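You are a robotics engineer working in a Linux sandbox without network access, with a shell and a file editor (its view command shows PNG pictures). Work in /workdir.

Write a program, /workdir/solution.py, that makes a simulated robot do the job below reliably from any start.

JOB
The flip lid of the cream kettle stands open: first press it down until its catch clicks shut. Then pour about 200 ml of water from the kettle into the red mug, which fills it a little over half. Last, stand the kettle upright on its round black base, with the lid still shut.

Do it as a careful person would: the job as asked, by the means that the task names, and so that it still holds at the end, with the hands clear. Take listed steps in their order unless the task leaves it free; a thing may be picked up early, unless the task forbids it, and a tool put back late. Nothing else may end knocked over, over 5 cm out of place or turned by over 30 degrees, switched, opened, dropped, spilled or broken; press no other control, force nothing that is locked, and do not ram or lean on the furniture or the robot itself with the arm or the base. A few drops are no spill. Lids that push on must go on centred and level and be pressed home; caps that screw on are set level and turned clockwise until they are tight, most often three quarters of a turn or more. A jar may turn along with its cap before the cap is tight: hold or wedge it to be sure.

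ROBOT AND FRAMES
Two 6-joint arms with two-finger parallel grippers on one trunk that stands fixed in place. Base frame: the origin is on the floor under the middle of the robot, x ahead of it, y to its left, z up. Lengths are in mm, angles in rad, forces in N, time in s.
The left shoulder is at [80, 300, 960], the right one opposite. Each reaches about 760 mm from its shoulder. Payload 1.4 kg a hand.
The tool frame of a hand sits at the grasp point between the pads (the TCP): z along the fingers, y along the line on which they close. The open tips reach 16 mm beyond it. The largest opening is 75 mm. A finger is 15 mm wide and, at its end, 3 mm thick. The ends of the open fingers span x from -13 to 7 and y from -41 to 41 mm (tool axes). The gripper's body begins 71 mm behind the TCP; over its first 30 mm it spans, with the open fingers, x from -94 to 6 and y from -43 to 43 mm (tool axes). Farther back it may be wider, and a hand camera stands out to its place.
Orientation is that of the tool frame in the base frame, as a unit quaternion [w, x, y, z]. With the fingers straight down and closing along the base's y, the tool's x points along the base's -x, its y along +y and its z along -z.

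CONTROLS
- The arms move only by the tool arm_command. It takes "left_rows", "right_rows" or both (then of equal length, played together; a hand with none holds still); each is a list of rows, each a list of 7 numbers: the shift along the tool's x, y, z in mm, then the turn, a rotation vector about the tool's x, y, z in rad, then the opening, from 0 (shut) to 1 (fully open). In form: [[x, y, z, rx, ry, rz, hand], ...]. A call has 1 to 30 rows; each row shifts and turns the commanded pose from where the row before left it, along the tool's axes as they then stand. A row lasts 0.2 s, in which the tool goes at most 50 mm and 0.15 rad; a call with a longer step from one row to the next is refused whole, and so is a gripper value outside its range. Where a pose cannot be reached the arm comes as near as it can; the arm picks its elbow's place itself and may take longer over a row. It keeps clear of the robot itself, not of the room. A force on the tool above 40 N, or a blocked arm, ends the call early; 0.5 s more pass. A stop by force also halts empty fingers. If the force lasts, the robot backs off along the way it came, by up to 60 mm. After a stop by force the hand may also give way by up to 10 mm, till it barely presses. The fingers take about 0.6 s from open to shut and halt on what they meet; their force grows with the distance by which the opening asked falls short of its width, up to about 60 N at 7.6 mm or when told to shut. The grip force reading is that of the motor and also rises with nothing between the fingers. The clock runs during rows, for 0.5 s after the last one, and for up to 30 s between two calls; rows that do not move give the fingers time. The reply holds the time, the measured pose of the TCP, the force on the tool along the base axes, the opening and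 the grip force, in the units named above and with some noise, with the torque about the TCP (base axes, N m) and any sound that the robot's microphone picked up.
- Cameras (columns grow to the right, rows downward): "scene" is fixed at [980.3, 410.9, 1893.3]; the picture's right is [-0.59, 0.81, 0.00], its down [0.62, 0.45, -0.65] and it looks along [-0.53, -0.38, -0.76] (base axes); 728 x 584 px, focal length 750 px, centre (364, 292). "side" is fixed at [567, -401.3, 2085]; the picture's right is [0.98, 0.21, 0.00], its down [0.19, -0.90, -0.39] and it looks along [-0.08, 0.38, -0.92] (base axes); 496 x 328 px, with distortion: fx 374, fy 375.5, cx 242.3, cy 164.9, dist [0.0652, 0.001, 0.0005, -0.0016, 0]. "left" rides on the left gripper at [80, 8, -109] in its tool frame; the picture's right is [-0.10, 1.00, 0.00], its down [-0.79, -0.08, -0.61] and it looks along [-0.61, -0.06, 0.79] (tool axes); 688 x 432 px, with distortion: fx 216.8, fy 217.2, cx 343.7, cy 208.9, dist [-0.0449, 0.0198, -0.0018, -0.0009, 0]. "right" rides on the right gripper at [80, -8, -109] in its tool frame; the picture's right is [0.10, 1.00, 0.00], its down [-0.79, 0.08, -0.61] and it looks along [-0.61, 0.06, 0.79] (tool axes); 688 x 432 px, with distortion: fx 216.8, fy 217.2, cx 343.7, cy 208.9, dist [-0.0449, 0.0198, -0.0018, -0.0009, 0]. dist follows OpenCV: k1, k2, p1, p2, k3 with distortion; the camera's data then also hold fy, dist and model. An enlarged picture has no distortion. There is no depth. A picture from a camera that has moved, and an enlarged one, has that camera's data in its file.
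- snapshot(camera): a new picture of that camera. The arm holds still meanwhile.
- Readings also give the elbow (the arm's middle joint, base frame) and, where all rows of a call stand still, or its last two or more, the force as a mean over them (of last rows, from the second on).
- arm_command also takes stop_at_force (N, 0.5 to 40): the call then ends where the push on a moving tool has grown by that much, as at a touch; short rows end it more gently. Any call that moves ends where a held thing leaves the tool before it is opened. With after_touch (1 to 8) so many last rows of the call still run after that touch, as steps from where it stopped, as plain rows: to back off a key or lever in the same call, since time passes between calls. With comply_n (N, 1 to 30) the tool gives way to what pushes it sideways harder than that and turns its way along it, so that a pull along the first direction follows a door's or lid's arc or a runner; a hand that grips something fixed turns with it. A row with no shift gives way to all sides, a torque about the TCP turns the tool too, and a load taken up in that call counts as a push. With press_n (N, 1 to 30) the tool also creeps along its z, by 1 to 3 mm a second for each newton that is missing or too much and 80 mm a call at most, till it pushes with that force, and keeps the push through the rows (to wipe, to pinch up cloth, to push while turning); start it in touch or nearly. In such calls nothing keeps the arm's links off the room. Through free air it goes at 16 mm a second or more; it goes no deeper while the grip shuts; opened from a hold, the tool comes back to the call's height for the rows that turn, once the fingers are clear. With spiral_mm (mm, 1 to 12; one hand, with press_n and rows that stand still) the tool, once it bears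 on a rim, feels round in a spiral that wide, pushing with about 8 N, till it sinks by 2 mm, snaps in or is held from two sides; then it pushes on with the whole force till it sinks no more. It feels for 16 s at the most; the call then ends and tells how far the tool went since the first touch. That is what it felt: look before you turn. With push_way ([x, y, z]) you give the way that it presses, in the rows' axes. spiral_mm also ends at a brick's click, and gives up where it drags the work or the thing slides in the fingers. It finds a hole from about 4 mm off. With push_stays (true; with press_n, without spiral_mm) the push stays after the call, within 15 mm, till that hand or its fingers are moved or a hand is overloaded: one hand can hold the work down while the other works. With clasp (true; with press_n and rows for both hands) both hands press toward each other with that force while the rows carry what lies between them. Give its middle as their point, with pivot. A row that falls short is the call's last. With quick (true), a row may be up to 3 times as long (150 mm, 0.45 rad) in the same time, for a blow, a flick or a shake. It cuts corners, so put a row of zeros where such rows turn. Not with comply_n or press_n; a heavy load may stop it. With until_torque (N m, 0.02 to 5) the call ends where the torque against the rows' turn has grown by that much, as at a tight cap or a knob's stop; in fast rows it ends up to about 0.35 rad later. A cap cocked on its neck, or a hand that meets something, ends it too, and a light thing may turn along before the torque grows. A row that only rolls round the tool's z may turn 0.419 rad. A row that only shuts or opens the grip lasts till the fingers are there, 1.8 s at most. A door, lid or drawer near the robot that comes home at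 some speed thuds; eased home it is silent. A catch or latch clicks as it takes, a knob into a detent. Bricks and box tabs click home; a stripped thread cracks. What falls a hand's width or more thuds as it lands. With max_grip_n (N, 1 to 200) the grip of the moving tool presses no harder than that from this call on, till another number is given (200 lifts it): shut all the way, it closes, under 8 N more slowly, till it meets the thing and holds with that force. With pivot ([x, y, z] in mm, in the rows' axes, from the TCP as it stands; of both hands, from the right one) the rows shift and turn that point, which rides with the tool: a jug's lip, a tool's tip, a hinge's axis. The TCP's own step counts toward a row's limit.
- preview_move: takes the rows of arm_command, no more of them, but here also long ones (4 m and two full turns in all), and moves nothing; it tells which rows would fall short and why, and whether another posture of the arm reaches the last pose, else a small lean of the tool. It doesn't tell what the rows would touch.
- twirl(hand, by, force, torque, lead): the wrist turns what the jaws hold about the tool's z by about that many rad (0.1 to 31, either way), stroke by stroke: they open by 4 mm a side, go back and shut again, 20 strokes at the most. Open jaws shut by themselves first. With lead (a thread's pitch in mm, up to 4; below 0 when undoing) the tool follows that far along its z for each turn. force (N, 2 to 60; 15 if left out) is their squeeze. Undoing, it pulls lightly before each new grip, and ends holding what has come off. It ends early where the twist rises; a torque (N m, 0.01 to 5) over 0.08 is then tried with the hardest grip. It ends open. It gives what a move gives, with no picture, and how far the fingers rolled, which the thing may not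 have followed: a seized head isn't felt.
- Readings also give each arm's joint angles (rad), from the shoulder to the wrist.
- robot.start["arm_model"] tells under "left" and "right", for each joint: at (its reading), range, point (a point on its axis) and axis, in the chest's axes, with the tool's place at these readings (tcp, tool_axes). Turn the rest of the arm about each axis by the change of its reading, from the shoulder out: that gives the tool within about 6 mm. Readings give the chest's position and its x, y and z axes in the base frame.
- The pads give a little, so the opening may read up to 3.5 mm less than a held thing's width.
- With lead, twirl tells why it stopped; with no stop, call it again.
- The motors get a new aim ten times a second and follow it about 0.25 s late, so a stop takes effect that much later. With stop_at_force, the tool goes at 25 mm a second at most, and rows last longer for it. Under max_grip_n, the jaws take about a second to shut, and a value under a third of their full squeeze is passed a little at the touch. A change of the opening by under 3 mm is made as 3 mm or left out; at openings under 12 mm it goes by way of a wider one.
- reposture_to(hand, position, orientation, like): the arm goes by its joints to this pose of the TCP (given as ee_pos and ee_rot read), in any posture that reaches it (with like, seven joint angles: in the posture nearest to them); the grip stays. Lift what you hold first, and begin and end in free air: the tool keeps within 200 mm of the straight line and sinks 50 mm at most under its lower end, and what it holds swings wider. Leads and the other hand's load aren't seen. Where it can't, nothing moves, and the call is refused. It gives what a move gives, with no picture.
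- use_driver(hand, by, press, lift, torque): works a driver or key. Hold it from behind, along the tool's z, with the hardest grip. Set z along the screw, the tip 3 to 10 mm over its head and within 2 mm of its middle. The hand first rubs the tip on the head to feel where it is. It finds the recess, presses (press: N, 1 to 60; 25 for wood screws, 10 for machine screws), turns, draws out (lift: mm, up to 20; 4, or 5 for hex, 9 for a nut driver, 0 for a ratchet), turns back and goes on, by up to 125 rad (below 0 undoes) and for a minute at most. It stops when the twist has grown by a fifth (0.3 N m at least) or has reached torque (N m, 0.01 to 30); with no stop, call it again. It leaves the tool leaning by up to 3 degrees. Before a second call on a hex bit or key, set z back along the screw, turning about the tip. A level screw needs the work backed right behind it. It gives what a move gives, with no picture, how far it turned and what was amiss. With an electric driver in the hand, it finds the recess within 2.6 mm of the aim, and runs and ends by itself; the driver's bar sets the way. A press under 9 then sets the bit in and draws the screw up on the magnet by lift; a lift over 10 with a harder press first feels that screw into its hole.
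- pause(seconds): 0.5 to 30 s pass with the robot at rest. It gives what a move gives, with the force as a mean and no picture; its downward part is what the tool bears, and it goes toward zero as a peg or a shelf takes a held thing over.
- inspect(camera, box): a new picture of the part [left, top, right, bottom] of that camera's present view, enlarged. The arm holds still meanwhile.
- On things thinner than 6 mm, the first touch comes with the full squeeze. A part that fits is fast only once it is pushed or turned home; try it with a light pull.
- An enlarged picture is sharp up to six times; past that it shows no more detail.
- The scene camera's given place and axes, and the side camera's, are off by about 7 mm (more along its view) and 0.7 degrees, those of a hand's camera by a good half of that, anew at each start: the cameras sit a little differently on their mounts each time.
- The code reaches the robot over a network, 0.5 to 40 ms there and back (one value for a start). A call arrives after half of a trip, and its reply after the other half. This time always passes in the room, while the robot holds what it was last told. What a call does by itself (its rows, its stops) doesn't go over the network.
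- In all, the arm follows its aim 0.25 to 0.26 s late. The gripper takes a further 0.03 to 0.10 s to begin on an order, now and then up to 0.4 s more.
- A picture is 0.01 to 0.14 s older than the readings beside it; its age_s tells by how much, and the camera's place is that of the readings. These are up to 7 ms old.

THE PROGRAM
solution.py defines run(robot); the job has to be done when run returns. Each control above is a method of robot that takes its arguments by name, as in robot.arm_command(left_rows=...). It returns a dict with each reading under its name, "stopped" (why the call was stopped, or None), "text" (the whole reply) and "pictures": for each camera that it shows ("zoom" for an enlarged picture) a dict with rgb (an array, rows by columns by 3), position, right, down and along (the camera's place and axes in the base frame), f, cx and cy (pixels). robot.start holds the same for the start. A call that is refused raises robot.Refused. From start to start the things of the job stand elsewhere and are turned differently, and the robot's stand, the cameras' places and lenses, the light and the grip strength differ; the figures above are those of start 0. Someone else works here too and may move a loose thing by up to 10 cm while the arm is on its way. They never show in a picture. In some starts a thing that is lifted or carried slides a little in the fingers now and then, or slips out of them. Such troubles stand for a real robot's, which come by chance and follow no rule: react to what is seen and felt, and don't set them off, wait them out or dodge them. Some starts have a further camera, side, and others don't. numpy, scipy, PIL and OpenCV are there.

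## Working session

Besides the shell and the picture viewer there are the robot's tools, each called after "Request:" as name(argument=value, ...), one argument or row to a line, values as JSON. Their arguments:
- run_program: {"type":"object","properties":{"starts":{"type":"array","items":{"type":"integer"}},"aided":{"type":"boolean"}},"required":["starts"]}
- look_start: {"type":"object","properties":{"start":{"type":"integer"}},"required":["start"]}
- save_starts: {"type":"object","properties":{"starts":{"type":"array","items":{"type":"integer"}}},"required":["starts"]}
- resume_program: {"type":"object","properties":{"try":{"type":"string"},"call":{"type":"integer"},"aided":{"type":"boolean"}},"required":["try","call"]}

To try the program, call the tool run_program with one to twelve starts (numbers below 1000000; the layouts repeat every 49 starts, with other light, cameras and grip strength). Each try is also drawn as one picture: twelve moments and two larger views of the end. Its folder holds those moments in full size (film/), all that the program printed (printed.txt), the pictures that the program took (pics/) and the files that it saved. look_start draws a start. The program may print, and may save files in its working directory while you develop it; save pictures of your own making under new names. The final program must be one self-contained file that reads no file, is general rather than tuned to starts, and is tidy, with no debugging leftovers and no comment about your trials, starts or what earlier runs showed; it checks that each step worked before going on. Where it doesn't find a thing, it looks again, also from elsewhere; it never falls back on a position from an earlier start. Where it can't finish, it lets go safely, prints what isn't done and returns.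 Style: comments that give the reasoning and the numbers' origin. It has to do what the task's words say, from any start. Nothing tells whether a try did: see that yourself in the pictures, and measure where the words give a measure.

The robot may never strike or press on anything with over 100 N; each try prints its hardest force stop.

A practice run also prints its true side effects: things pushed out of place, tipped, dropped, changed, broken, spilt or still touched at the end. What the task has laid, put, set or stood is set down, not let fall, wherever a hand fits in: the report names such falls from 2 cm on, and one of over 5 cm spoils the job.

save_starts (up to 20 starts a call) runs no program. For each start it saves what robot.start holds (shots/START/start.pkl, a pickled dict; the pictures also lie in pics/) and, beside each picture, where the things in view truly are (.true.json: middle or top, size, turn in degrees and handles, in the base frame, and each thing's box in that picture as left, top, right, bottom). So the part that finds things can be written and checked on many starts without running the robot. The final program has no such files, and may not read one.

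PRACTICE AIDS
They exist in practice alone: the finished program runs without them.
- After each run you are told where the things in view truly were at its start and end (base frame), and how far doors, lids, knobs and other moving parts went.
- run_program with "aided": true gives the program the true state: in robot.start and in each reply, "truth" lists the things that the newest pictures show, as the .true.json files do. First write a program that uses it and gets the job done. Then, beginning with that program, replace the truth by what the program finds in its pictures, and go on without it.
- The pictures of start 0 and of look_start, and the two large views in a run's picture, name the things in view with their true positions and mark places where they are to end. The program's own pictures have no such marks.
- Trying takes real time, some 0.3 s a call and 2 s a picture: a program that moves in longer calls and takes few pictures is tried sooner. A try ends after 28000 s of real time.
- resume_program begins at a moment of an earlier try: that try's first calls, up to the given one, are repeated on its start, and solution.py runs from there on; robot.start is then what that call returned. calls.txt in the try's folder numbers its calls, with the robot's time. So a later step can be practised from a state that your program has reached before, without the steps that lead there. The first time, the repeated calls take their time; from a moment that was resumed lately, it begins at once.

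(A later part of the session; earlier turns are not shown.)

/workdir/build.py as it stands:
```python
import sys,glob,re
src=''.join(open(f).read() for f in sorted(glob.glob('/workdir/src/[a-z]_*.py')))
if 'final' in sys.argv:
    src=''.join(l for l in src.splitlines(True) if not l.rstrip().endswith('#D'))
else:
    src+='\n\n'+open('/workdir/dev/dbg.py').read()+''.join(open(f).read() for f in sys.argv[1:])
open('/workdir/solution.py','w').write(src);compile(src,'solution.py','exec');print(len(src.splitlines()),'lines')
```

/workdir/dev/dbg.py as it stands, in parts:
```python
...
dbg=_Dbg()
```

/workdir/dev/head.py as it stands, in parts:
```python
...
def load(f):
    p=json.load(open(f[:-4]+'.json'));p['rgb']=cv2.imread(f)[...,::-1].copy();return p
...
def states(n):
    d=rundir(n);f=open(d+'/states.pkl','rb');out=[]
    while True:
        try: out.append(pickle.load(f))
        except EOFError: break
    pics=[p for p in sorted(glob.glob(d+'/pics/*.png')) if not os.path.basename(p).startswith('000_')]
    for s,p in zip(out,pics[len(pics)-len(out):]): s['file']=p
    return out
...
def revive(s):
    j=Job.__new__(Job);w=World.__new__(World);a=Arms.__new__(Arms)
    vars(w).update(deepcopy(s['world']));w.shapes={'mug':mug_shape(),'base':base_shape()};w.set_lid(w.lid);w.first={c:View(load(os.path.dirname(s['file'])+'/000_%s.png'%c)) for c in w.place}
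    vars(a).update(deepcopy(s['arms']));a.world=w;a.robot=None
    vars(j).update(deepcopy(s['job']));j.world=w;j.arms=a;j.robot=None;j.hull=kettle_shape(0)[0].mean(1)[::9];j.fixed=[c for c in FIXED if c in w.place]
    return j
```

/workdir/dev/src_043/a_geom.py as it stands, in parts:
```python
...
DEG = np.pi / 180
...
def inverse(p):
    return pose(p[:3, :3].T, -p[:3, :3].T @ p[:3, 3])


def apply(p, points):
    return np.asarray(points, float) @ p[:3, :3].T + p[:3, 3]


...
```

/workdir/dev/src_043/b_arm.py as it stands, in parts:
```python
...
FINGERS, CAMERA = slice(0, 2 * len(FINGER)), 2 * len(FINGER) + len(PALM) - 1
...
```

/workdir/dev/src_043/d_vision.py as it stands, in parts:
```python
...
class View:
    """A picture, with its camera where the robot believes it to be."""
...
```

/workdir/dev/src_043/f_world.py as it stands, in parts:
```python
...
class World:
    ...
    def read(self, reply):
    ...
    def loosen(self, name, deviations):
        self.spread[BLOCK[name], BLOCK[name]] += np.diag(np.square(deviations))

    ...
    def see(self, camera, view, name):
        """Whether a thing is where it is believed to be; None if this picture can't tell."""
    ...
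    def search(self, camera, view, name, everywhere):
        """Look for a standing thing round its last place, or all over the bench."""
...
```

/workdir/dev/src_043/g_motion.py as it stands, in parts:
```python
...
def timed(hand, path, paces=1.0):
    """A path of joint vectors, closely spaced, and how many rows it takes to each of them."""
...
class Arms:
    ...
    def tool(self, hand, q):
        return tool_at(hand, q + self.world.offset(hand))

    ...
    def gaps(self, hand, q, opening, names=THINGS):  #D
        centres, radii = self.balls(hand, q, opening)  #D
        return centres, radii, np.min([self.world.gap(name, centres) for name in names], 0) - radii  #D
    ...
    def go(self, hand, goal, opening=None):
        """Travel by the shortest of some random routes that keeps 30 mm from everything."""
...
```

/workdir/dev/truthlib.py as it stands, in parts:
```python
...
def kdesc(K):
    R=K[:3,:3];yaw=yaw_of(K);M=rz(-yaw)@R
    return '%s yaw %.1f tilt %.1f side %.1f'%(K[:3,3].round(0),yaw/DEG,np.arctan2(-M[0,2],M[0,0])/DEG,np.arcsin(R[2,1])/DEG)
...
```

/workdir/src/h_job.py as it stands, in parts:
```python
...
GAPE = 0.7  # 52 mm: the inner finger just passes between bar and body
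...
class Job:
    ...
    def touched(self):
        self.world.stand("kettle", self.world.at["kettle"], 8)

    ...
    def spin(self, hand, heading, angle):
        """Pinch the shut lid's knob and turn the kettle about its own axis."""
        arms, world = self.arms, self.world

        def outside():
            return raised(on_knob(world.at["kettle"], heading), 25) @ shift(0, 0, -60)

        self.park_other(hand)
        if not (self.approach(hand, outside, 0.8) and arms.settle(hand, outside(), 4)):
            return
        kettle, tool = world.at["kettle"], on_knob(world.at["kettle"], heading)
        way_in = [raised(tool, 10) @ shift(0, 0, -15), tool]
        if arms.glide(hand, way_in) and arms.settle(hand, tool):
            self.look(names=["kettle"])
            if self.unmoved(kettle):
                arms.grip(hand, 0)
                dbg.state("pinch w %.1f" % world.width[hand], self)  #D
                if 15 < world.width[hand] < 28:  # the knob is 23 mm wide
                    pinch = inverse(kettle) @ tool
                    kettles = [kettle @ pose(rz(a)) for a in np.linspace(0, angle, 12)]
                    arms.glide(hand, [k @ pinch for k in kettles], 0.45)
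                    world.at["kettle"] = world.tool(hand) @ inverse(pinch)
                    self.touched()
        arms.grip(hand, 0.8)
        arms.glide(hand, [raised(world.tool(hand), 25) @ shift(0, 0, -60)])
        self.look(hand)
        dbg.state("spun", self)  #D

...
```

View /workdir/v/a.png

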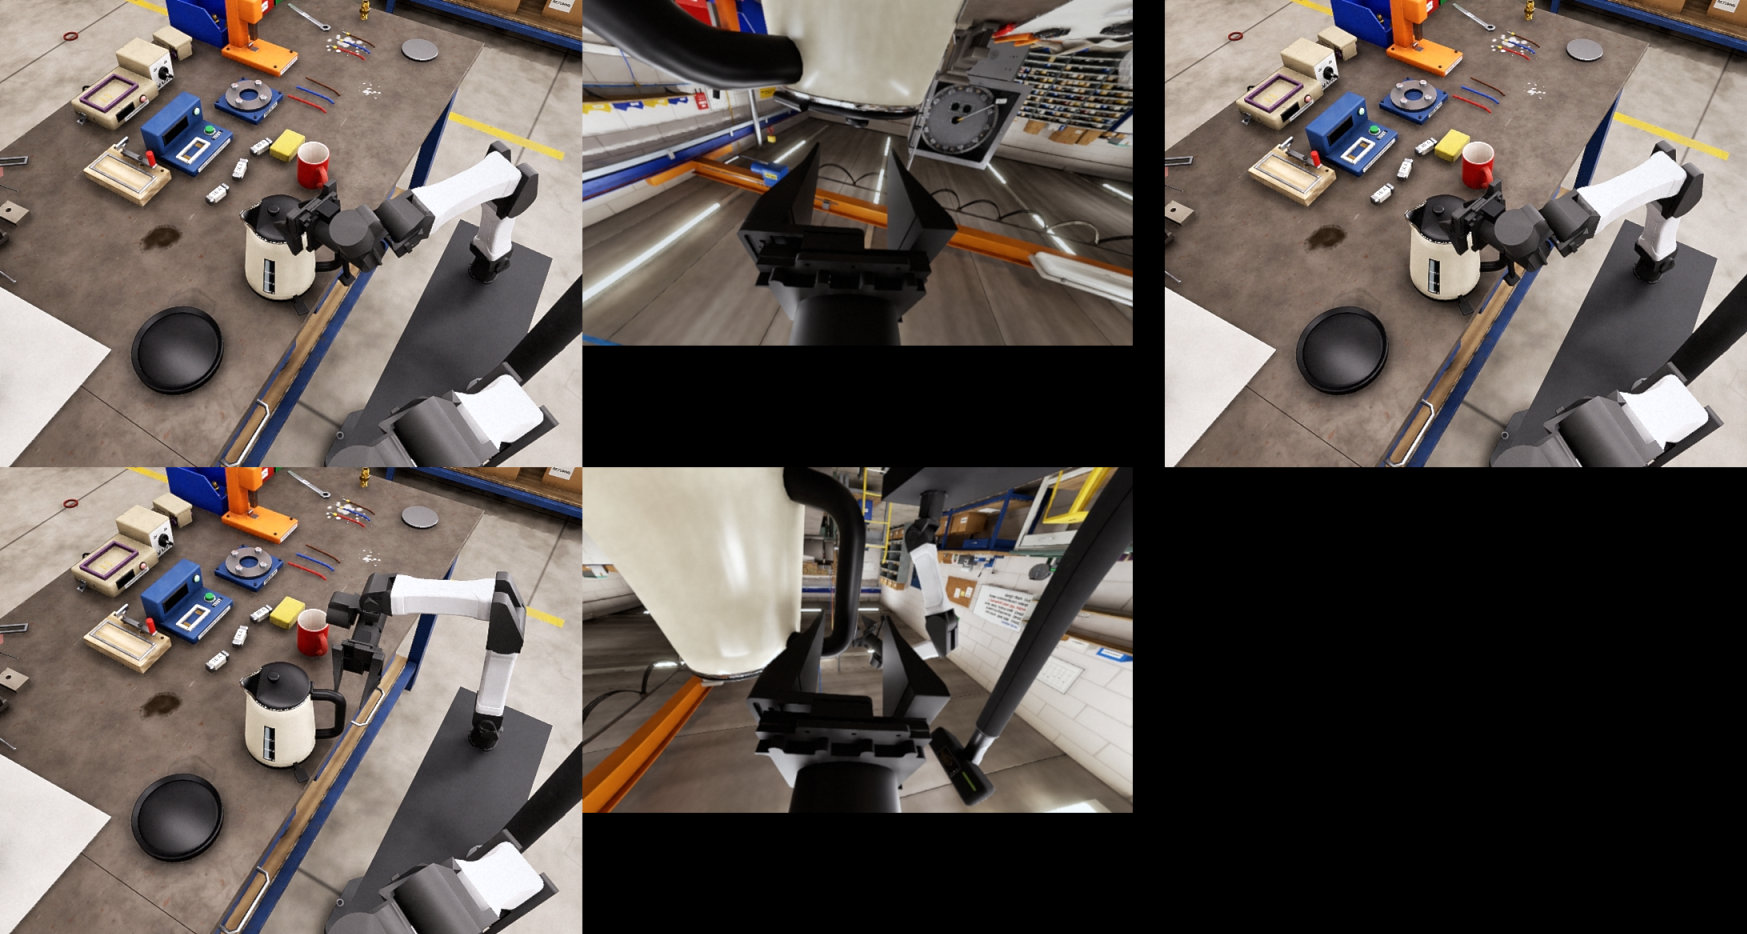

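```bash
cd /workdir && cat > /tmp/t3.py <<'E'
exec(open('/workdir/dev/head.py').read())
S=states('46_115')
a=[s for s in S if s['calls']==34][0];b=[s for s in S if s['calls']==36][0]
j=revive(a);q0=a['world']['joints']['right']
j.world.at=dict(b['world']['at']);j.world.x=b['world']['x']
got=[]
j.arms.play=lambda hand,path,*r:got.append(np.array(path)) or True
j.arms.go('right',b['arms']['command']['right'],GAPE)
print((got[0]/DEG).round(), j.arms.chance.random(), b['arms']['chance'].random())
fine,rows=timed('right',[q0,*got[0]],0.8)
c,r,g=j.arms.gaps('right',fine,0.8,('kettle',))
for i in range(len(fine)): print(i,rows[i].round(1),g[i].min().round(),g[i].argmin(),apply(inverse(j.world.at['kettle']),c[i,g[i].argmin()]).round(), 'cam',apply(inverse(j.world.at['kettle']),c[i,CAMERA]).round(),g[i,CAMERA].round())
E
python /tmp/t3.py
```

```text
[[ 46.  -9.  81.  43. -11. -12.]
 [ 19.  -5.  78.  55.  27. -21.]
 [ 12.   9.  94.  73.  78. -85.]] 0.15439925331270077 0.15439925331270077
0 0.0 29.0 0 [ 12. -47. 241.] cam [144. -69. 173.] 45.0
1 0.8 31.0 0 [ 14. -42. 243.] cam [150. -54. 181.] 36.0
2 1.5 31.0 18 [157. -39. 189.] cam [157. -39. 189.] 31.0
3 2.3 31.0 18 [164. -23. 197.] cam [164. -23. 197.] 31.0
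4 3.0 35.0 0 [ 28. -28. 247.] cam [170.  -7. 205.] 36.0
5 3.8 38.0 0 [ 35. -24. 250.] cam [176.  10. 212.] 45.0
6 4.5 40.0 0 [ 43. -19. 252.] cam [182.  26. 220.] 58.0
7 5.2 42.0 0 [ 52. -15. 254.] cam [188.  42. 227.] 72.0
8 6.0 45.0 0 [ 62. -11. 257.] cam [194.  57. 233.] 86.0
9 6.7 49.0 0 [ 73.  -6. 259.] cam [199.  72. 240.] 101.0
10 7.5 55.0 0 [ 85.  -2. 262.] cam [204.  87. 245.] 115.0
11 8.2 60.0 0 [ 97.   2. 265.] cam [209. 101. 251.] 129.0
12 8.9 66.0 0 [110.   6. 269.] cam [213. 114. 255.] 143.0
13 9.2 62.0 0 [108.  12. 264.] cam [210. 122. 254.] 145.0
14 9.5 58.0 0 [107.  17. 260.] cam [206. 129. 252.] 148.0
15 9.7 56.0 0 [105.  23. 257.] cam [203. 137. 250.] 151.0
16 10.0 55.0 0 [105.  29. 253.] cam [201. 145. 249.] 155.0
17 10.2 54.0 0 [104.  36. 250.] cam [198. 152. 247.] 159.0
18 10.5 55.0 0 [104.  42. 248.] cam [196. 160. 245.] 164.0
19 10.7 57.0 0 [104.  48. 245.] cam [195. 167. 244.] 169.0
20 11.0 59.0 0 [104.  54. 244.] cam [193. 175. 242.] 174.0
21 11.2 62.0 0 [105.  60. 242.] cam [192. 182. 240.] 179.0
22 11.5 65.0 0 [105.  66. 241.] cam [191. 189. 239.] 185.0
23 11.8 69.0 0 [106.  72. 241.] cam [190. 196. 237.] 190.0
24 12.0 73.0 0 [107.  78. 241.] cam [190. 203. 236.] 196.0
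25 12.9 66.0 0 [113.  76. 225.] cam [183. 209. 223.] 196.0
26 13.7 60.0 5 [ 66. 111. 209.] cam [176. 213. 210.] 195.0
27 14.5 55.0 5 [ 69. 105. 195.] cam [169. 216. 197.] 194.0
28 15.3 50.0 5 [ 72.  98. 183.] cam [162. 218. 183.] 192.0
29 16.1 46.0 5 [ 76.  91. 172.] cam [156. 218. 169.] 187.0
30 16.8 43.0 5 [ 80.  85. 162.] cam [151. 217. 154.] 181.0
31 17.5 40.0 5 [ 83.  79. 155.] cam [145. 214. 140.] 175.0
32 18.2 38.0 5 [ 87.  73. 149.] cam [141. 211. 126.] 168.0
33 18.9 36.0 5 [ 90.  67. 144.] cam [137. 206. 113.] 160.0
34 19.5 35.0 5 [ 92.  62. 141.] cam [134. 201. 100.] 152.0
35 20.2 34.0 5 [ 93.  59. 140.] cam [131. 194.  89.] 144.0
36 20.8 32.0 5 [ 93.  56. 139.] cam [128. 188.  78.] 136.0
```

```bash
cd /workdir && python - <<'E'
import glob,re
import numpy as np
R=[]
for d in sorted(glob.glob('runs/0[34]*_start*')):
    try: L=open(d+'/dbg.txt').read().split('\n')
    except: continue
    plan=None;st=0
    for l in L:
        m=re.search(r"take .*\('(\w+)', (-?\d+), (-?\d+)\)$",l)
        y=re.search(r'yaw (\S+)',l)
        if m and st!=2: plan=int(m.group(3))
        elif m: nxt=int(m.group(3))
        if ' pinch ' in l: y0=float(y.group(1));st=1;p=plan
        elif ' spun ' in l and st==1: y1=float(y.group(1));st=2;nxt=None
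        elif ' approach ' in l and st==2:
            y2=float(y.group(1));st=0;w=lambda a:(a+180)%360-180;s=np.sign(p)
            R.append((d[5:],p,round(s*w(y0+p-y1),1),round(s*w(y0+p-y2),1)));plan=nxt
A=np.array([r[2:] for r in R]);print(len(R),np.percentile(A[:,1],[0,10,50,90,97,100]))
print([r for r in R if r[3]>8 or abs(r[3]-r[2])>2.5])
E
```

```text
117 [ 0.4    1.8    3.1    5.8    8.208 18.6  ]
[('032_start25', -95, np.float64(12.5), np.float64(12.6)), ('035_start31', -100, np.float64(8.3), np.float64(8.4)), ('039_start71', 15, np.float64(3.6), np.float64(1.0)), ('040_start76', 105, np.float64(8.5), np.float64(8.6)), ('046_start115', -95, np.float64(4.0), np.float64(18.6))]
```

```bash
cd /workdir && cat > /tmp/t4.py <<'E'
exec(open('/workdir/dev/head.py').read())
S=states('46_115')
a=[s for s in S if s['calls']==31][0];b=[s for s in S if s['calls']==33][0]
for sd in (0,4,6,9):
    j=revive(a);w=j.world;w.loosen('kettle',[0,0,0,0,0,sd*DEG])
    r=w.see('scene',View(load(a['file'])),'kettle');print(sd,r,np.round(w.last,2),kdesc(w.at['kettle']))
    r=w.see('right',View(load(b['file'])),'kettle');print('  ',r,np.round(w.last,2),kdesc(w.at['kettle']))
E
python /tmp/t4.py; sed -n '/^def draw_into_place/,/^def search_bench/p' src/d_vision.py
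```

```text
0 True [269.     0.56   1.23] [451.  -3. 930.] yaw -170.5 tilt 0.1 side -0.0
   True [164.     0.52   9.39] [452.  -5. 930.] yaw -169.9 tilt -0.1 side -0.2
4 True [266.     0.79  14.07] [451.  -3. 930.] yaw -155.1 tilt -0.0 side -0.1
   True [162.     0.63   4.59] [450.  -4. 930.] yaw -155.3 tilt -0.1 side -0.2
6 True [261.     0.79   7.62] [451.  -3. 930.] yaw -155.1 tilt -0.0 side -0.1
   True [165.     0.63   4.68] [450.  -4. 930.] yaw -155.3 tilt -0.1 side -0.2
9 True [264.     0.79   3.99] [451.  -3. 930.] yaw -155.0 tilt -0.0 side -0.1
   True [166.     0.65   4.57] [451.  -4. 930.] yaw -155.2 tilt -0.1 side -0.1
def draw_into_place(view, shape, expected, spread, visible):
    """The best matching of some thousand random poses, drawn ever closer round the best so far."""
    chance, root = np.random.default_rng(0), np.linalg.cholesky(spread)
    at, best = expected, np.zeros((1, 6))
    for scatter, width in ((1.3, 5), (0.8, 4), (0.4, 3), (0.2, 2.5)):
        points, normals, signs = shown_outline(view, shape, at, visible)
        if len(points) < 10:
            break
        draws = np.resize(best, (1500, 6)) + chance.normal(0, scatter, (1500, 6))
        steps = (draws - best[0])[:, None] @ root.T
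        moved = points + steps[..., :3] + np.cross(steps[..., 3:], points - at[:3, 3])
        score = contrast(view, moved, normals, signs, width).mean(1) - 0.002 * norm(draws) ** 2
        best = draws[np.argsort(-score)[:25]]
        at = nudged(expected, root @ best[0])
    return at


def fit(view, shape, expected, spread, visible):
    """Lay a shape's outline on the picture's edges, from an expected pose and its covariance.

    Gives the pose, its new covariance, which points of the outline (4 mm apart) show in the
    picture, and the share of those that lie on an edge."""
    points, normals, _ = shown_outline(view, shape, expected, visible)
    if len(points) < 10:
        return expected, spread, np.zeros(1, bool), 0.0
    slopes = slopes_of(points, normals, expected)
    doubt = np.sqrt(np.percentile(((slopes @ spread) * slopes).sum(1), 80))
    at = draw_into_place(view, shape, expected, spread, visible) if doubt > 2.5 else expected
    grain, prior = view.grain(points.mean(0)), np.linalg.inv(spread)
    noise = np.hypot(0.5, 0.5 * grain)  # of one edge point: the shape's error and half a pixel
    for reach in (14, 11, 9, 7, 5, 3.5, 3)[0 if doubt > 6 else 3:]:
        reach = max(reach, 2 * grain)
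        points, normals, signs = outline_at(view, shape, at, 4)
        stride = max(reach / 10, 0.8 * grain)
        offset, clear = nearest_edges(view, points, normals, signs, reach, stride)
        shown = visible(points) & ~np.isnan(clear)
        clear, slopes = np.where(shown, clear, 0), slopes_of(points, normals, at)
        step, back = np.zeros(6), step_between(at, expected)
        for _ in range(6):
            miss = offset - slopes @ step
            # Neighbouring points err together, so four of them count as one.
            weight = clear / (1 + (4 * miss / reach) ** 2) / (4 * max(noise, reach / 6) ** 2)
            after = np.linalg.inv(prior + slopes.T @ (slopes * weight[:, None]))
            step = after @ (slopes.T @ (weight * offset) + prior @ back)
        at = nudged(at, step)
    hits = (clear > 0.3) & (np.abs(miss) < 2 * noise)
    fit.last = dict(P=points[shown], off=np.where(hits, 0, 9)[shown], w=clear[shown], miss=miss[shown], N=normals[shown], signs=signs[shown])  #D
    return at, after, shown, hits.sum() / max(shown.sum(), 1)


def search_bench(view, shape, visible, onto, middles):
```

```bash
cd /workdir && python - <<'E'
from dev.sub import *
sub('src/h_job.py',('''                    world.at["kettle"] = world.tool(hand) @ inverse(pinch)
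                    self.touched()
''','''                    world.at["kettle"] = world.tool(hand) @ inverse(pinch)
                    self.touched()
                    world.loosen("kettle", [0, 0, 0, 0, 0, 6 * DEG])  # a round knob can slip
'''))
E
python build.py
```

```text
1863 lines
```

Request:
run_program(
  starts=[122,123,124,125,126,127,128,129,130,131,132,133],
)

```text
start 122: the program ran to its end; ended at 194 s after 211 calls; force stops 0; side effects: none; picture: runs/047_start122/film.png
truly, at the start (base frame, mm): kettle lid middle [484.0, -83.0, 1186.0], turned to 81.8 degrees (shut 0.0, open 82.0); kettle middle [467.0, -97.0, 1028.0], turned 39.0 degrees; mug middle [503.0, -327.0, 977.0], turned -153.0 degrees; kettle base middle [493.0, 167.0, 941.0], turned -60.0 degrees; assembly bench third drawer middle [556.0, 200.0, 762.0], slid to 0.0 (shut 0.0, open 379.0); battery pack middle [542.0, 594.0, 966.0], turned 138.0 degrees; cordless drill pack right latch middle [575.0, 571.0, 1000.0], turned to -0.0 degrees (shut 0.0, open 8.0); bench sponge middle [650.0, -450.0, 945.0]; assembly bench fourth drawer middle [556.0, -400.0, 762.0], slid to 0.0 (shut 0.0, open 379.0); kettle switch middle [547.0, -157.0, 952.0], turned to 0.0 degrees (shut 0.0, open 14.0)
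truly, at the end (base frame, mm): kettle lid middle [487.0, 169.0, 1145.0], turned to -0.0 degrees (shut 0.0, open 82.0); kettle middle [459.0, 170.0, 1044.0], turned 180.0 degrees; mug middle [503.0, -327.0, 977.0], turned -152.0 degrees; kettle base middle [493.0, 167.0, 941.0], turned -60.0 degrees; kettle switch middle [436.0, 266.0, 968.0], turned to 0.0 degrees (shut 0.0, open 14.0)
truly, parts that move: kettle lid turns from 0 (shut) to 82 (open) degrees: 81.8 at the start, -0 to 81.8 on the way, -0 at the end; assembly bench third drawer slides from 0 (shut) to 379 (open) mm: 0 at the start, 0 to 0 on the way, 0 at the end; cordless drill pack right latch turns from 0 (shut) to 8 (open) degrees: -0 at the start, -0 to -0 on the way, -0 at the end; assembly bench fourth drawer slides from 0 (shut) to 379 (open) mm: 0 at the start, 0 to 0 on the way, 0 at the end; kettle switch turns from 0 (shut) to 14 (open) degrees: 0 at the start, 0 to 0 on the way, 0 at the end
Done: the mug holds about 198 ml.

start 123: the program ran to its end; ended at 333 s after 299 calls; force stops 0; side effects: none; picture: runs/047_start123/film.png
truly, at the start (base frame, mm): kettle lid middle [585.0, 37.0, 1186.0], turned to 81.8 degrees (shut 0.0, open 82.0); kettle middle [576.0, 17.0, 1028.0], turned 67.0 degrees; mug middle [581.0, -281.0, 977.0], turned -91.0 degrees; kettle base middle [590.0, 297.0, 941.0], turned 108.0 degrees; brass nipple middle [600.0, 428.0, 758.0], turned -90.0 degrees; assembly bench third drawer middle [656.0, 300.0, 762.0], slid to 0.0 (shut 0.0, open 379.0); assembly bench fourth drawer middle [656.0, -300.0, 762.0], slid to 0.0 (shut 0.0, open 379.0)
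truly, at the end (base frame, mm): kettle lid middle [594.0, 298.0, 1145.0], turned to -0.0 degrees (shut 0.0, open 82.0); kettle middle [605.0, 272.0, 1044.0], turned -67.0 degrees; mug middle [581.0, -281.0, 977.0], turned -91.0 degrees; kettle base middle [588.0, 301.0, 941.0], turned 110.0 degrees; kettle switch middle [526.0, 212.0, 968.0], turned to 0.0 degrees (shut 0.0, open 14.0)
truly, parts that move: kettle lid turns from 0 (shut) to 82 (open) degrees: 81.8 at the start, -0 to 81.8 on the way, -0 at the end; assembly bench third drawer slides from 0 (shut) to 379 (open) mm: 0 at the start, 0 to 0 on the way, 0 at the end; assembly bench fourth drawer slides from 0 (shut) to 379 (open) mm: 0 at the start, 0 to 0 on the way, 0 at the end; kettle switch turns from 0 (shut) to 14 (open) degrees: 0 at the start, 0 to 0 on the way, 0 at the end; impact driver spindle turns from 0 (shut) to 360 (open) degrees: -0 at the start, -0 to -0 on the way, -0 at the end
Trouble with standing the kettle on its base: the kettle has slid in the fingers
Done: the mug holds about 199 ml.

start 124: the program ran to its end; ended at 189 s after 220 calls; force stops 0; side effects: none; picture: runs/047_start124/film.png
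truly, at the start (base frame, mm): kettle lid middle [480.0, -81.0, 1186.0], turned to 81.8 degrees (shut 0.0, open 82.0); kettle middle [502.0, -83.0, 1028.0], turned 174.0 degrees; mug middle [532.0, -370.0, 977.0], turned -128.0 degrees; kettle base middle [582.0, 169.0, 941.0], turned 110.0 degrees; kettle switch middle [487.0, 16.0, 952.0], turned to 0.0 degrees (shut 0.0, open 14.0); assembly bench third drawer middle [556.0, 200.0, 762.0], slid to 0.0 (shut 0.0, open 379.0); battery pack middle [542.0, 594.0, 966.0], turned 138.0 degrees; cordless drill pack right latch middle [575.0, 571.0, 1000.0], turned to -0.0 degrees (shut 0.0, open 8.0); bench sponge middle [650.0, -450.0, 945.0]; assembly bench fourth drawer middle [556.0, -400.0, 762.0], slid to 0.0 (shut 0.0, open 379.0)
truly, at the end (base frame, mm): kettle lid middle [583.0, 169.0, 1145.0], turned to -0.0 degrees (shut 0.0, open 82.0); kettle middle [585.0, 141.0, 1044.0], turned -85.0 degrees; mug middle [532.0, -370.0, 977.0], turned -128.0 degrees; kettle base middle [582.0, 169.0, 941.0], turned 110.0 degrees; kettle switch middle [492.0, 108.0, 968.0], turned to 0.0 degrees (shut 0.0, open 14.0)
truly, parts that move: kettle lid turns from 0 (shut) to 82 (open) degrees: 81.8 at the start, -0 to 81.8 on the way, -0 at the end; kettle switch turns from 0 (shut) to 14 (open) degrees: 0 at the start, 0 to 0 on the way, 0 at the end; assembly bench third drawer slides from 0 (shut) to 379 (open) mm: 0 at the start, 0 to 0 on the way, 0 at the end; cordless drill pack right latch turns from 0 (shut) to 8 (open) degrees: -0 at the start, -0 to -0 on the way, -0 at the end; assembly bench fourth drawer slides from 0 (shut) to 379 (open) mm: 0 at the start, 0 to 0 on the way, 0 at the end; drilling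 jig clamp turns from 0 (shut) to 90 (open) degrees: -0 at the start, -0 to -0 on the way, -0 at the end; fuse tester test button slides from 0 (shut) to 5 (open) mm: -0 at the start, -0 to -0 on the way, -0 at the end; drilling jig wing screw turns from 0 (shut) to 1440 (open) degrees: 0 at the start, 0 to 0 on the way, 0 at the end
Done: the mug holds about 197 ml.

start 125: the program ran to its end; ended at 226 s after 251 calls; force stops 0; side effects: none; picture: runs/047_start125/film.png
truly, at the start (base frame, mm): kettle lid middle [581.0, -99.0, 1186.0], turned to 81.8 degrees (shut 0.0, open 82.0); kettle middle [559.0, -103.0, 1028.0], turned 8.0 degrees; mug middle [606.0, -272.0, 977.0], turned 99.0 degrees; kettle base middle [556.0, 198.0, 941.0], turned 107.0 degrees; battery pack middle [542.0, 594.0, 966.0], turned 138.0 degrees; cordless drill pack right latch middle [575.0, 571.0, 1000.0], turned to -0.0 degrees (shut 0.0, open 8.0); bench sponge middle [650.0, -450.0, 945.0]; assembly bench fourth drawer middle [556.0, -400.0, 762.0], slid to 0.0 (shut 0.0, open 379.0)
truly, at the end (base frame, mm): kettle lid middle [558.0, 198.0, 1145.0], turned to -0.0 degrees (shut 0.0, open 82.0); kettle middle [574.0, 221.0, 1044.0], turned 57.0 degrees; mug middle [606.0, -272.0, 977.0], turned 99.0 degrees; kettle base middle [556.0, 198.0, 941.0], turned 107.0 degrees
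truly, parts that move: kettle lid turns from 0 (shut) to 82 (open) degrees: 81.8 at the start, -0 to 81.8 on the way, -0 at the end; cordless drill pack right latch turns from 0 (shut) to 8 (open) degrees: -0 at the start, -0 to -0 on the way, -0 at the end; assembly bench fourth drawer slides from 0 (shut) to 379 (open) mm: 0 at the start, 0 to 0 on the way, 0 at the end; kettle switch turns from 0 (shut) to 14 (open) degrees: 0 at the start, 0 to 0 on the way, 0 at the end; drilling jig clamp turns from 0 (shut) to 90 (open) degrees: -0 at the start, -0 to -0 on the way, -0 at the end; fuse tester test button slides from 0 (shut) to 5 (open) mm: -0 at the start, -0 to -0 on the way, -0 at the end; assembly bench third drawer slides from 0 (shut) to 379 (open) mm: 0 at the start, 0 to 0 on the way, 0 at the end; drilling jig wing screw turns from 0 (shut) to 1440 (open) degrees: 0 at the start, 0 to 0 on the way, 0 at the end
Done: the mug holds about 199 ml.

start 126: the program ran to its end; ended at 188 s after 210 calls; force stops 0; side effects: none; picture: runs/047_start126/film.png
truly, at the start (base frame, mm): kettle lid middle [577.0, -74.0, 1186.0], turned to 81.8 degrees (shut 0.0, open 82.0); kettle middle [556.0, -70.0, 1028.0], turned -13.0 degrees; mug middle [606.0, -309.0, 977.0], turned -154.0 degrees; kettle base middle [535.0, 197.0, 941.0], turned 152.0 degrees; battery pack middle [542.0, 594.0, 966.0], turned 138.0 degrees; assembly bench third drawer middle [556.0, 200.0, 762.0], slid to 0.0 (shut 0.0, open 379.0); cordless drill pack right latch middle [575.0, 571.0, 1000.0], turned to -0.0 degrees (shut 0.0, open 8.0); bench sponge middle [650.0, -450.0, 945.0]; assembly bench fourth drawer middle [556.0, -400.0, 762.0], slid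 to 0.0 (shut 0.0, open 379.0); kettle switch middle [558.0, -169.0, 952.0], turned to 0.0 degrees (shut 0.0, open 14.0)
truly, at the end (base frame, mm): kettle lid middle [532.0, 196.0, 1145.0], turned to -0.0 degrees (shut 0.0, open 82.0); kettle middle [504.0, 189.0, 1044.0], turned -165.0 degrees; mug middle [606.0, -309.0, 977.0], turned -154.0 degrees; kettle base middle [535.0, 197.0, 941.0], turned 152.0 degrees; kettle switch middle [456.0, 276.0, 968.0], turned to 0.0 degrees (shut 0.0, open 14.0)
truly, parts that move: kettle lid turns from 0 (shut) to 82 (open) degrees: 81.8 at the start, -0 to 81.8 on the way, -0 at the end; assembly bench third drawer slides from 0 (shut) to 379 (open) mm: 0 at the start, 0 to 0 on the way, 0 at the end; cordless drill pack right latch turns from 0 (shut) to 8 (open) degrees: -0 at the start, -0 to -0 on the way, -0 at the end; assembly bench fourth drawer slides from 0 (shut) to 379 (open) mm: 0 at the start, 0 to 0 on the way, 0 at the end; kettle switch turns from 0 (shut) to 14 (open) degrees: 0 at the start, 0 to 0 on the way, 0 at the end; drilling jig clamp turns from 0 (shut) to 90 (open) degrees: -0 at the start, -0 to -0 on the way, -0 at the end; impact driver spindle turns from 0 (shut) to 360 (open) degrees: -0 at the start, -0 to -0 on the way, -0 at the end
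Done: the mug holds about 200 ml.

start 127: the program ran to its end; ended at 257 s after 281 calls; force stops 0; side effects: none; picture: runs/047_start127/film.png
truly, at the start (base frame, mm): kettle lid middle [567.0, -80.0, 1186.0], turned to 81.8 degrees (shut 0.0, open 82.0); kettle middle [567.0, -58.0, 1028.0], turned -92.0 degrees; mug middle [413.0, -183.0, 977.0], turned -72.0 degrees; kettle base middle [586.0, 215.0, 941.0], turned 6.0 degrees; assembly bench third drawer middle [556.0, 250.0, 762.0], slid to 0.0 (shut 0.0, open 379.0); cordless drill pack right latch middle [575.0, 621.0, 1000.0], turned to -0.0 degrees (shut 0.0, open 8.0); battery pack middle [542.0, 644.0, 966.0], turned 138.0 degrees; kettle switch middle [470.0, -80.0, 952.0], turned to 0.0 degrees (shut 0.0, open 14.0); bench sponge middle [650.0, -400.0, 945.0]; assembly bench fourth drawer middle [556.0, -350.0, 762.0], slid to 0.0 (shut 0.0, open 379.0)
truly, at the end (base frame, mm): kettle lid middle [588.0, 217.0, 1145.0], turned to -0.0 degrees (shut 0.0, open 82.0); kettle middle [603.0, 242.0, 1044.0], turned 60.0 degrees; mug middle [413.0, -183.0, 977.0], turned -72.0 degrees; kettle base middle [586.0, 215.0, 941.0], turned 6.0 degrees
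truly, parts that move: kettle lid turns from 0 (shut) to 82 (open) degrees: 81.8 at the start, -0 to 81.8 on the way, -0 at the end; assembly bench third drawer slides from 0 (shut) to 379 (open) mm: 0 at the start, 0 to 0 on the way, 0 at the end; cordless drill pack right latch turns from 0 (shut) to 8 (open) degrees: -0 at the start, -0 to -0 on the way, -0 at the end; kettle switch turns from 0 (shut) to 14 (open) degrees: 0 at the start, 0 to 0 on the way, 0 at the end; assembly bench fourth drawer slides from 0 (shut) to 379 (open) mm: 0 at the start, 0 to 0 on the way, 0 at the end; fuse tester test button slides from 0 (shut) to 5 (open) mm: -0 at the start, -0 to -0 on the way, -0 at the end; drilling jig clamp turns from 0 (shut) to 90 (open) degrees: -0 at the start, -0 to -0 on the way, -0 at the end; drilling jig wing screw turns from 0 (shut) to 1440 (open) degrees: 0 at the start, 0 to 0 on the way, 0 at the end
Done: the mug holds about 204 ml.

start 128: the program ran to its end; ended at 246 s after 266 calls; force stops 0; side effects: none; picture: runs/047_start128/film.png
truly, at the start (base frame, mm): kettle lid middle [665.0, -109.0, 1186.0], turned to 81.8 degrees (shut 0.0, open 82.0); kettle middle [644.0, -114.0, 1028.0], turned 13.0 degrees; mug middle [499.0, -381.0, 977.0], turned 50.0 degrees; kettle base middle [681.0, 106.0, 942.0], turned 1.0 degrees; battery pack middle [542.0, 544.0, 966.0], turned 138.0 degrees; cordless drill pack right latch middle [575.0, 521.0, 1000.0], turned to -0.0 degrees (shut 0.0, open 8.0); assembly bench third drawer middle [556.0, 150.0, 762.0], slid to 0.0 (shut 0.0, open 379.0); assembly bench fourth drawer middle [556.0, -450.0, 762.0], slid to 0.0 (shut 0.0, open 379.0); bench sponge middle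 [650.0, -500.0, 945.0]
truly, at the end (base frame, mm): kettle lid middle [678.0, 103.0, 1146.0], turned to -0.0 degrees (shut 0.0, open 82.0); kettle middle [651.0, 97.0, 1045.0], turned -162.0 degrees; mug middle [499.0, -381.0, 977.0], turned 50.0 degrees; kettle base middle [681.0, 106.0, 942.0], turned 1.0 degrees
truly, parts that move: kettle lid turns from 0 (shut) to 82 (open) degrees: 81.8 at the start, -0 to 81.8 on the way, -0 at the end; cordless drill pack right latch turns from 0 (shut) to 8 (open) degrees: -0 at the start, -0 to -0 on the way, -0 at the end; assembly bench third drawer slides from 0 (shut) to 379 (open) mm: 0 at the start, 0 to 0 on the way, 0 at the end; assembly bench fourth drawer slides from 0 (shut) to 379 (open) mm: 0 at the start, 0 to 0 on the way, 0 at the end; kettle switch turns from 0 (shut) to 14 (open) degrees: 0 at the start, 0 to 0 on the way, 0 at the end; drilling jig clamp turns from 0 (shut) to 90 (open) degrees: -0 at the start, -0 to -0 on the way, -0 at the end; drilling jig wing screw turns from 0 (shut) to 1440 (open) degrees: 0 at the start, 0 to 0 on the way, 0 at the end; fuse tester test button slides from 0 (shut) to 5 (open) mm: -0 at the start, -0 to -0 on the way, -0 at the end
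Done: the mug holds about 201 ml.

start 129: the program ran to its end; ended at 226 s after 255 calls; force stops 0; side effects: none; picture: runs/047_start129/film.png
truly, at the start (base frame, mm): kettle lid middle [442.0, -57.0, 1186.0], turned to 81.8 degrees (shut 0.0, open 82.0); kettle middle [441.0, -79.0, 1028.0], turned 88.0 degrees; mug middle [387.0, -310.0, 977.0], turned 103.0 degrees; kettle base middle [639.0, 104.0, 942.0], turned 89.0 degrees; battery pack middle [492.0, 544.0, 966.0], turned 138.0 degrees; cordless drill pack right latch middle [525.0, 521.0, 1000.0], turned to -0.0 degrees (shut 0.0, open 8.0); assembly bench third drawer middle [506.0, 150.0, 762.0], slid to 0.0 (shut 0.0, open 379.0); bench sponge middle [600.0, -500.0, 945.0]; assembly bench fourth drawer middle [506.0, -450.0, 762.0], slid to 0.0 (shut 0.0, open 379.0); cartridge fuse middle [660.0, -460.0, 941.0], turned -106.0 degrees; kettle switch middle [539.0, -59.0, 952.0], turned to 0.0 degrees (shut 0.0, open 14.0); cartridge fuse middle [660.0, -360.0, 941.0], turned -74.0 degrees; cordless drill middle [587.0, 627.0, 968.0], turned 138.0 degrees
truly, at the end (base frame, mm): kettle lid middle [631.0, 102.0, 1146.0], turned to -0.0 degrees (shut 0.0, open 82.0); kettle middle [603.0, 104.0, 1045.0], turned -179.0 degrees; mug middle [387.0, -310.0, 977.0], turned 103.0 degrees; kettle base middle [639.0, 104.0, 942.0], turned 89.0 degrees
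truly, parts that move: kettle lid turns from 0 (shut) to 82 (open) degrees: 81.8 at the start, -0 to 81.8 on the way, -0 at the end; cordless drill pack right latch turns from 0 (shut) to 8 (open) degrees: -0 at the start, -0 to -0 on the way, -0 at the end; assembly bench third drawer slides from 0 (shut) to 379 (open) mm: 0 at the start, 0 to 0 on the way, 0 at the end; assembly bench fourth drawer slides from 0 (shut) to 379 (open) mm: 0 at the start, 0 to 0 on the way, 0 at the end; kettle switch turns from 0 (shut) to 14 (open) degrees: 0 at the start, 0 to 0 on the way, 0 at the end; impact driver spindle turns from 0 (shut) to 360 (open) degrees: -0 at the start, -0 to -0 on the way, -0 at the end; drilling jig clamp turns from 0 (shut) to 90 (open) degrees: -0 at the start, -0 to -0 on the way, -0 at the end; impact driver trigger slides from 0 (shut) to 8 (open) mm: -0 at the start, -0 to -0 on the way, -0 at the end
Done: the mug holds about 197 ml.

start 130: the program ran to its end; ended at 220 s after 260 calls; force stops 0; side effects: none; picture: runs/047_start130/film.png
truly, at the start (base frame, mm): kettle lid middle [540.0, -19.0, 1186.0], turned to 81.8 degrees (shut 0.0, open 82.0); kettle middle [561.0, -15.0, 1028.0], turned -171.0 degrees; mug middle [453.0, -216.0, 977.0], turned 2.0 degrees; kettle base middle [546.0, 244.0, 941.0], turned 5.0 degrees; kettle switch middle [521.0, 76.0, 952.0], turned to 0.0 degrees (shut 0.0, open 14.0); assembly bench third drawer middle [556.0, 250.0, 762.0], slid to 0.0 (shut 0.0, open 379.0); cordless drill pack right latch middle [575.0, 621.0, 1000.0], turned to -0.0 degrees (shut 0.0, open 8.0); battery pack middle [542.0, 644.0, 966.0], turned 138.0 degrees; bench sponge middle [650.0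, -400.0, 945.0]; assembly bench fourth drawer middle [556.0, -350.0, 762.0], slid to 0.0 (shut 0.0, open 379.0)
truly, at the end (base frame, mm): kettle lid middle [546.0, 246.0, 1145.0], turned to -0.0 degrees (shut 0.0, open 82.0); kettle middle [561.0, 270.0, 1044.0], turned 60.0 degrees; mug middle [453.0, -216.0, 977.0], turned 2.0 degrees; kettle base middle [546.0, 244.0, 941.0], turned 5.0 degrees
truly, parts that move: kettle lid turns from 0 (shut) to 82 (open) degrees: 81.8 at the start, -0 to 81.8 on the way, -0 at the end; kettle switch turns from 0 (shut) to 14 (open) degrees: 0 at the start, 0 to 0 on the way, 0 at the end; assembly bench third drawer slides from 0 (shut) to 379 (open) mm: 0 at the start, 0 to 0 on the way, 0 at the end; cordless drill pack right latch turns from 0 (shut) to 8 (open) degrees: -0 at the start, -0 to -0 on the way, -0 at the end; assembly bench fourth drawer slides from 0 (shut) to 379 (open) mm: 0 at the start, 0 to 0 on the way, 0 at the end; drilling jig clamp turns from 0 (shut) to 90 (open) degrees: -0 at the start, -0 to -0 on the way, -0 at the end; fuse tester test button slides from 0 (shut) to 5 (open) mm: -0 at the start, -0 to -0 on the way, -0 at the end; impact driver spindle turns from 0 (shut) to 360 (open) degrees: -0 at the start, -0 to -0 on the way, -0 at the end
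Done: the mug holds about 204 ml.

start 131: the program ran to its end; ended at 283 s after 282 calls; force stops 0; side effects: none; picture: runs/047_start131/film.png
truly, at the start (base frame, mm): kettle lid middle [558.0, -83.0, 1186.0], turned to 81.8 degrees (shut 0.0, open 82.0); kettle middle [559.0, -61.0, 1028.0], turned -93.0 degrees; mug middle [472.0, -257.0, 977.0], turned 45.0 degrees; kettle base middle [512.0, 200.0, 941.0], turned 45.0 degrees; assembly bench third drawer middle [556.0, 200.0, 762.0], slid to 0.0 (shut 0.0, open 379.0); battery pack middle [542.0, 594.0, 966.0], turned 138.0 degrees; cordless drill pack right latch middle [575.0, 571.0, 1000.0], turned to -0.0 degrees (shut 0.0, open 8.0); kettle switch middle [461.0, -80.0, 952.0], turned to 0.0 degrees (shut 0.0, open 14.0); bench sponge middle [650.0, -450.0, 945.0]; assembly bench fourth drawer middle [556.0, -400.0, 762.0], slid to 0.0 (shut 0.0, open 379.0)
truly, at the end (base frame, mm): kettle lid middle [505.0, 197.0, 1145.0], turned to -0.0 degrees (shut 0.0, open 82.0); kettle middle [478.0, 191.0, 1044.0], turned -166.0 degrees; mug middle [472.0, -257.0, 977.0], turned 45.0 degrees; kettle base middle [512.0, 200.0, 941.0], turned 45.0 degrees
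truly, parts that move: kettle lid turns from 0 (shut) to 82 (open) degrees: 81.8 at the start, -0 to 81.8 on the way, -0 at the end; assembly bench third drawer slides from 0 (shut) to 379 (open) mm: 0 at the start, 0 to 0 on the way, 0 at the end; cordless drill pack right latch turns from 0 (shut) to 8 (open) degrees: -0 at the start, -0 to -0 on the way, -0 at the end; kettle switch turns from 0 (shut) to 14 (open) degrees: 0 at the start, 0 to 0 on the way, 0 at the end; assembly bench fourth drawer slides from 0 (shut) to 379 (open) mm: 0 at the start, 0 to 0 on the way, 0 at the end; drilling jig clamp turns from 0 (shut) to 90 (open) degrees: -0 at the start, -0 to -0 on the way, -0 at the end
Trouble with pouring: the kettle has slid in the fingers
Done: the mug holds about 201 ml.

start 132: the program ran to its end; ended at 382 s after 403 calls; force stops 0; side effects: spilled 72 ml or g; something was spilt; picture: runs/047_start132/film.png
truly, at the start (base frame, mm): kettle lid middle [580.0, 16.0, 1186.0], turned to 81.8 degrees (shut 0.0, open 82.0); kettle middle [582.0, 38.0, 1028.0], turned -96.0 degrees; mug middle [538.0, -232.0, 977.0], turned -162.0 degrees; kettle base middle [545.0, 323.0, 941.0], turned 3.0 degrees; kettle switch middle [483.0, 24.0, 952.0], turned to 0.0 degrees (shut 0.0, open 14.0); assembly bench third drawer middle [556.0, 300.0, 762.0], slid to 0.0 (shut 0.0, open 379.0); bench sponge middle [650.0, -350.0, 945.0]
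truly, at the end (base frame, mm): kettle lid middle [550.0, 322.0, 1145.0], turned to -0.0 degrees (shut 0.0, open 82.0); kettle middle [567.0, 299.0, 1044.0], turned -53.0 degrees; mug middle [538.0, -232.0, 977.0], turned -162.0 degrees; kettle base middle [545.0, 323.0, 941.0], turned 3.0 degrees; kettle switch middle [504.0, 222.0, 968.0], turned to 0.0 degrees (shut 0.0, open 14.0)
truly, parts that move: kettle lid turns from 0 (shut) to 82 (open) degrees: 81.8 at the start, -0 to 81.8 on the way, -0 at the end; kettle switch turns from 0 (shut) to 14 (open) degrees: 0 at the start, 0 to 0 on the way, 0 at the end; assembly bench third drawer slides from 0 (shut) to 379 (open) mm: 0 at the start, 0 to 0 on the way, 0 at the end; drilling jig clamp turns from 0 (shut) to 90 (open) degrees: -0 at the start, -0 to -0 on the way, -0 at the end; drilling jig wing screw turns from 0 (shut) to 1440 (open) degrees: 0 at the start, 0 to 0 on the way, 0 at the end; assembly bench fourth drawer slides from 0 (shut) to 379 (open) mm: 0 at the start, 0 to 0 on the way, 0 at the end; fuse tester test button slides from 0 (shut) to 5 (open) mm: -0 at the start, -0 to -0 on the way, -0 at the end; impact driver spindle turns from 0 (shut) to 360 (open) degrees: -0 at the start, -0 to -0 on the way, -0 at the end
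Trouble with pouring: no camera can see into the mug
Done: the mug holds about 307 ml.

start 133: the program ran to its end; ended at 215 s after 249 calls; force stops 0; side effects: none; picture: runs/047_start133/film.png
truly, at the start (base frame, mm): kettle lid middle [535.0, -48.0, 1186.0], turned to 81.8 degrees (shut 0.0, open 82.0); kettle middle [536.0, -26.0, 1028.0], turned -95.0 degrees; mug middle [415.0, -244.0, 977.0], turned 157.0 degrees; kettle base middle [512.0, 244.0, 941.0], turned -109.0 degrees; assembly bench third drawer middle [506.0, 250.0, 762.0], slid to 0.0 (shut 0.0, open 379.0); bench sponge middle [600.0, -400.0, 945.0]; kettle switch middle [438.0, -41.0, 952.0], turned to 0.0 degrees (shut 0.0, open 14.0); cordless drill pack right latch middle [525.0, 621.0, 1000.0], turned to -0.0 degrees (shut 0.0, open 8.0); assembly bench fourth drawer middle [506.0, -350.0, 762.0], slid to 0.0 (shut 0.0, open 379.0); battery pack middle [492.0, 644.0, 966.0], turned 138.0 degrees; cartridge fuse middle [660.0, -360.0, 941.0], turned -106.0 degrees; link wire middle [649.0, -594.0, 933.0], turned 2.0 degrees
truly, at the end (base frame, mm): kettle lid middle [508.0, 244.0, 1145.0], turned to -0.0 degrees (shut 0.0, open 82.0); kettle middle [480.0, 243.0, 1044.0], turned -175.0 degrees; mug middle [415.0, -244.0, 977.0], turned 157.0 degrees; kettle base middle [512.0, 244.0, 941.0], turned -109.0 degrees; kettle switch middle [448.0, 337.0, 968.0], turned to 0.0 degrees (shut 0.0, open 14.0)
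truly, parts that move: kettle lid turns from 0 (shut) to 82 (open) degrees: 81.8 at the start, -0 to 81.8 on the way, -0 at the end; assembly bench third drawer slides from 0 (shut) to 379 (open) mm: 0 at the start, 0 to 0 on the way, 0 at the end; kettle switch turns from 0 (shut) to 14 (open) degrees: 0 at the start, 0 to 0 on the way, 0 at the end; cordless drill pack right latch turns from 0 (shut) to 8 (open) degrees: -0 at the start, -0 to -0 on the way, -0 at the end; assembly bench fourth drawer slides from 0 (shut) to 379 (open) mm: 0 at the start, 0 to 0 on the way, 0 at the end; drilling jig clamp turns from 0 (shut) to 90 (open) degrees: -0 at the start, -0 to -0 on the way, -0 at the end; fuse tester test button slides from 0 (shut) to 5 (open) mm: -0 at the start, -0 to -0 on the way, -0 at the end; drilling jig wing screw turns from 0 (shut) to 1440 (open) degrees: 0 at the start, 0 to 0 on the way, 0 at the end
Done: the mug holds about 201 ml.
```

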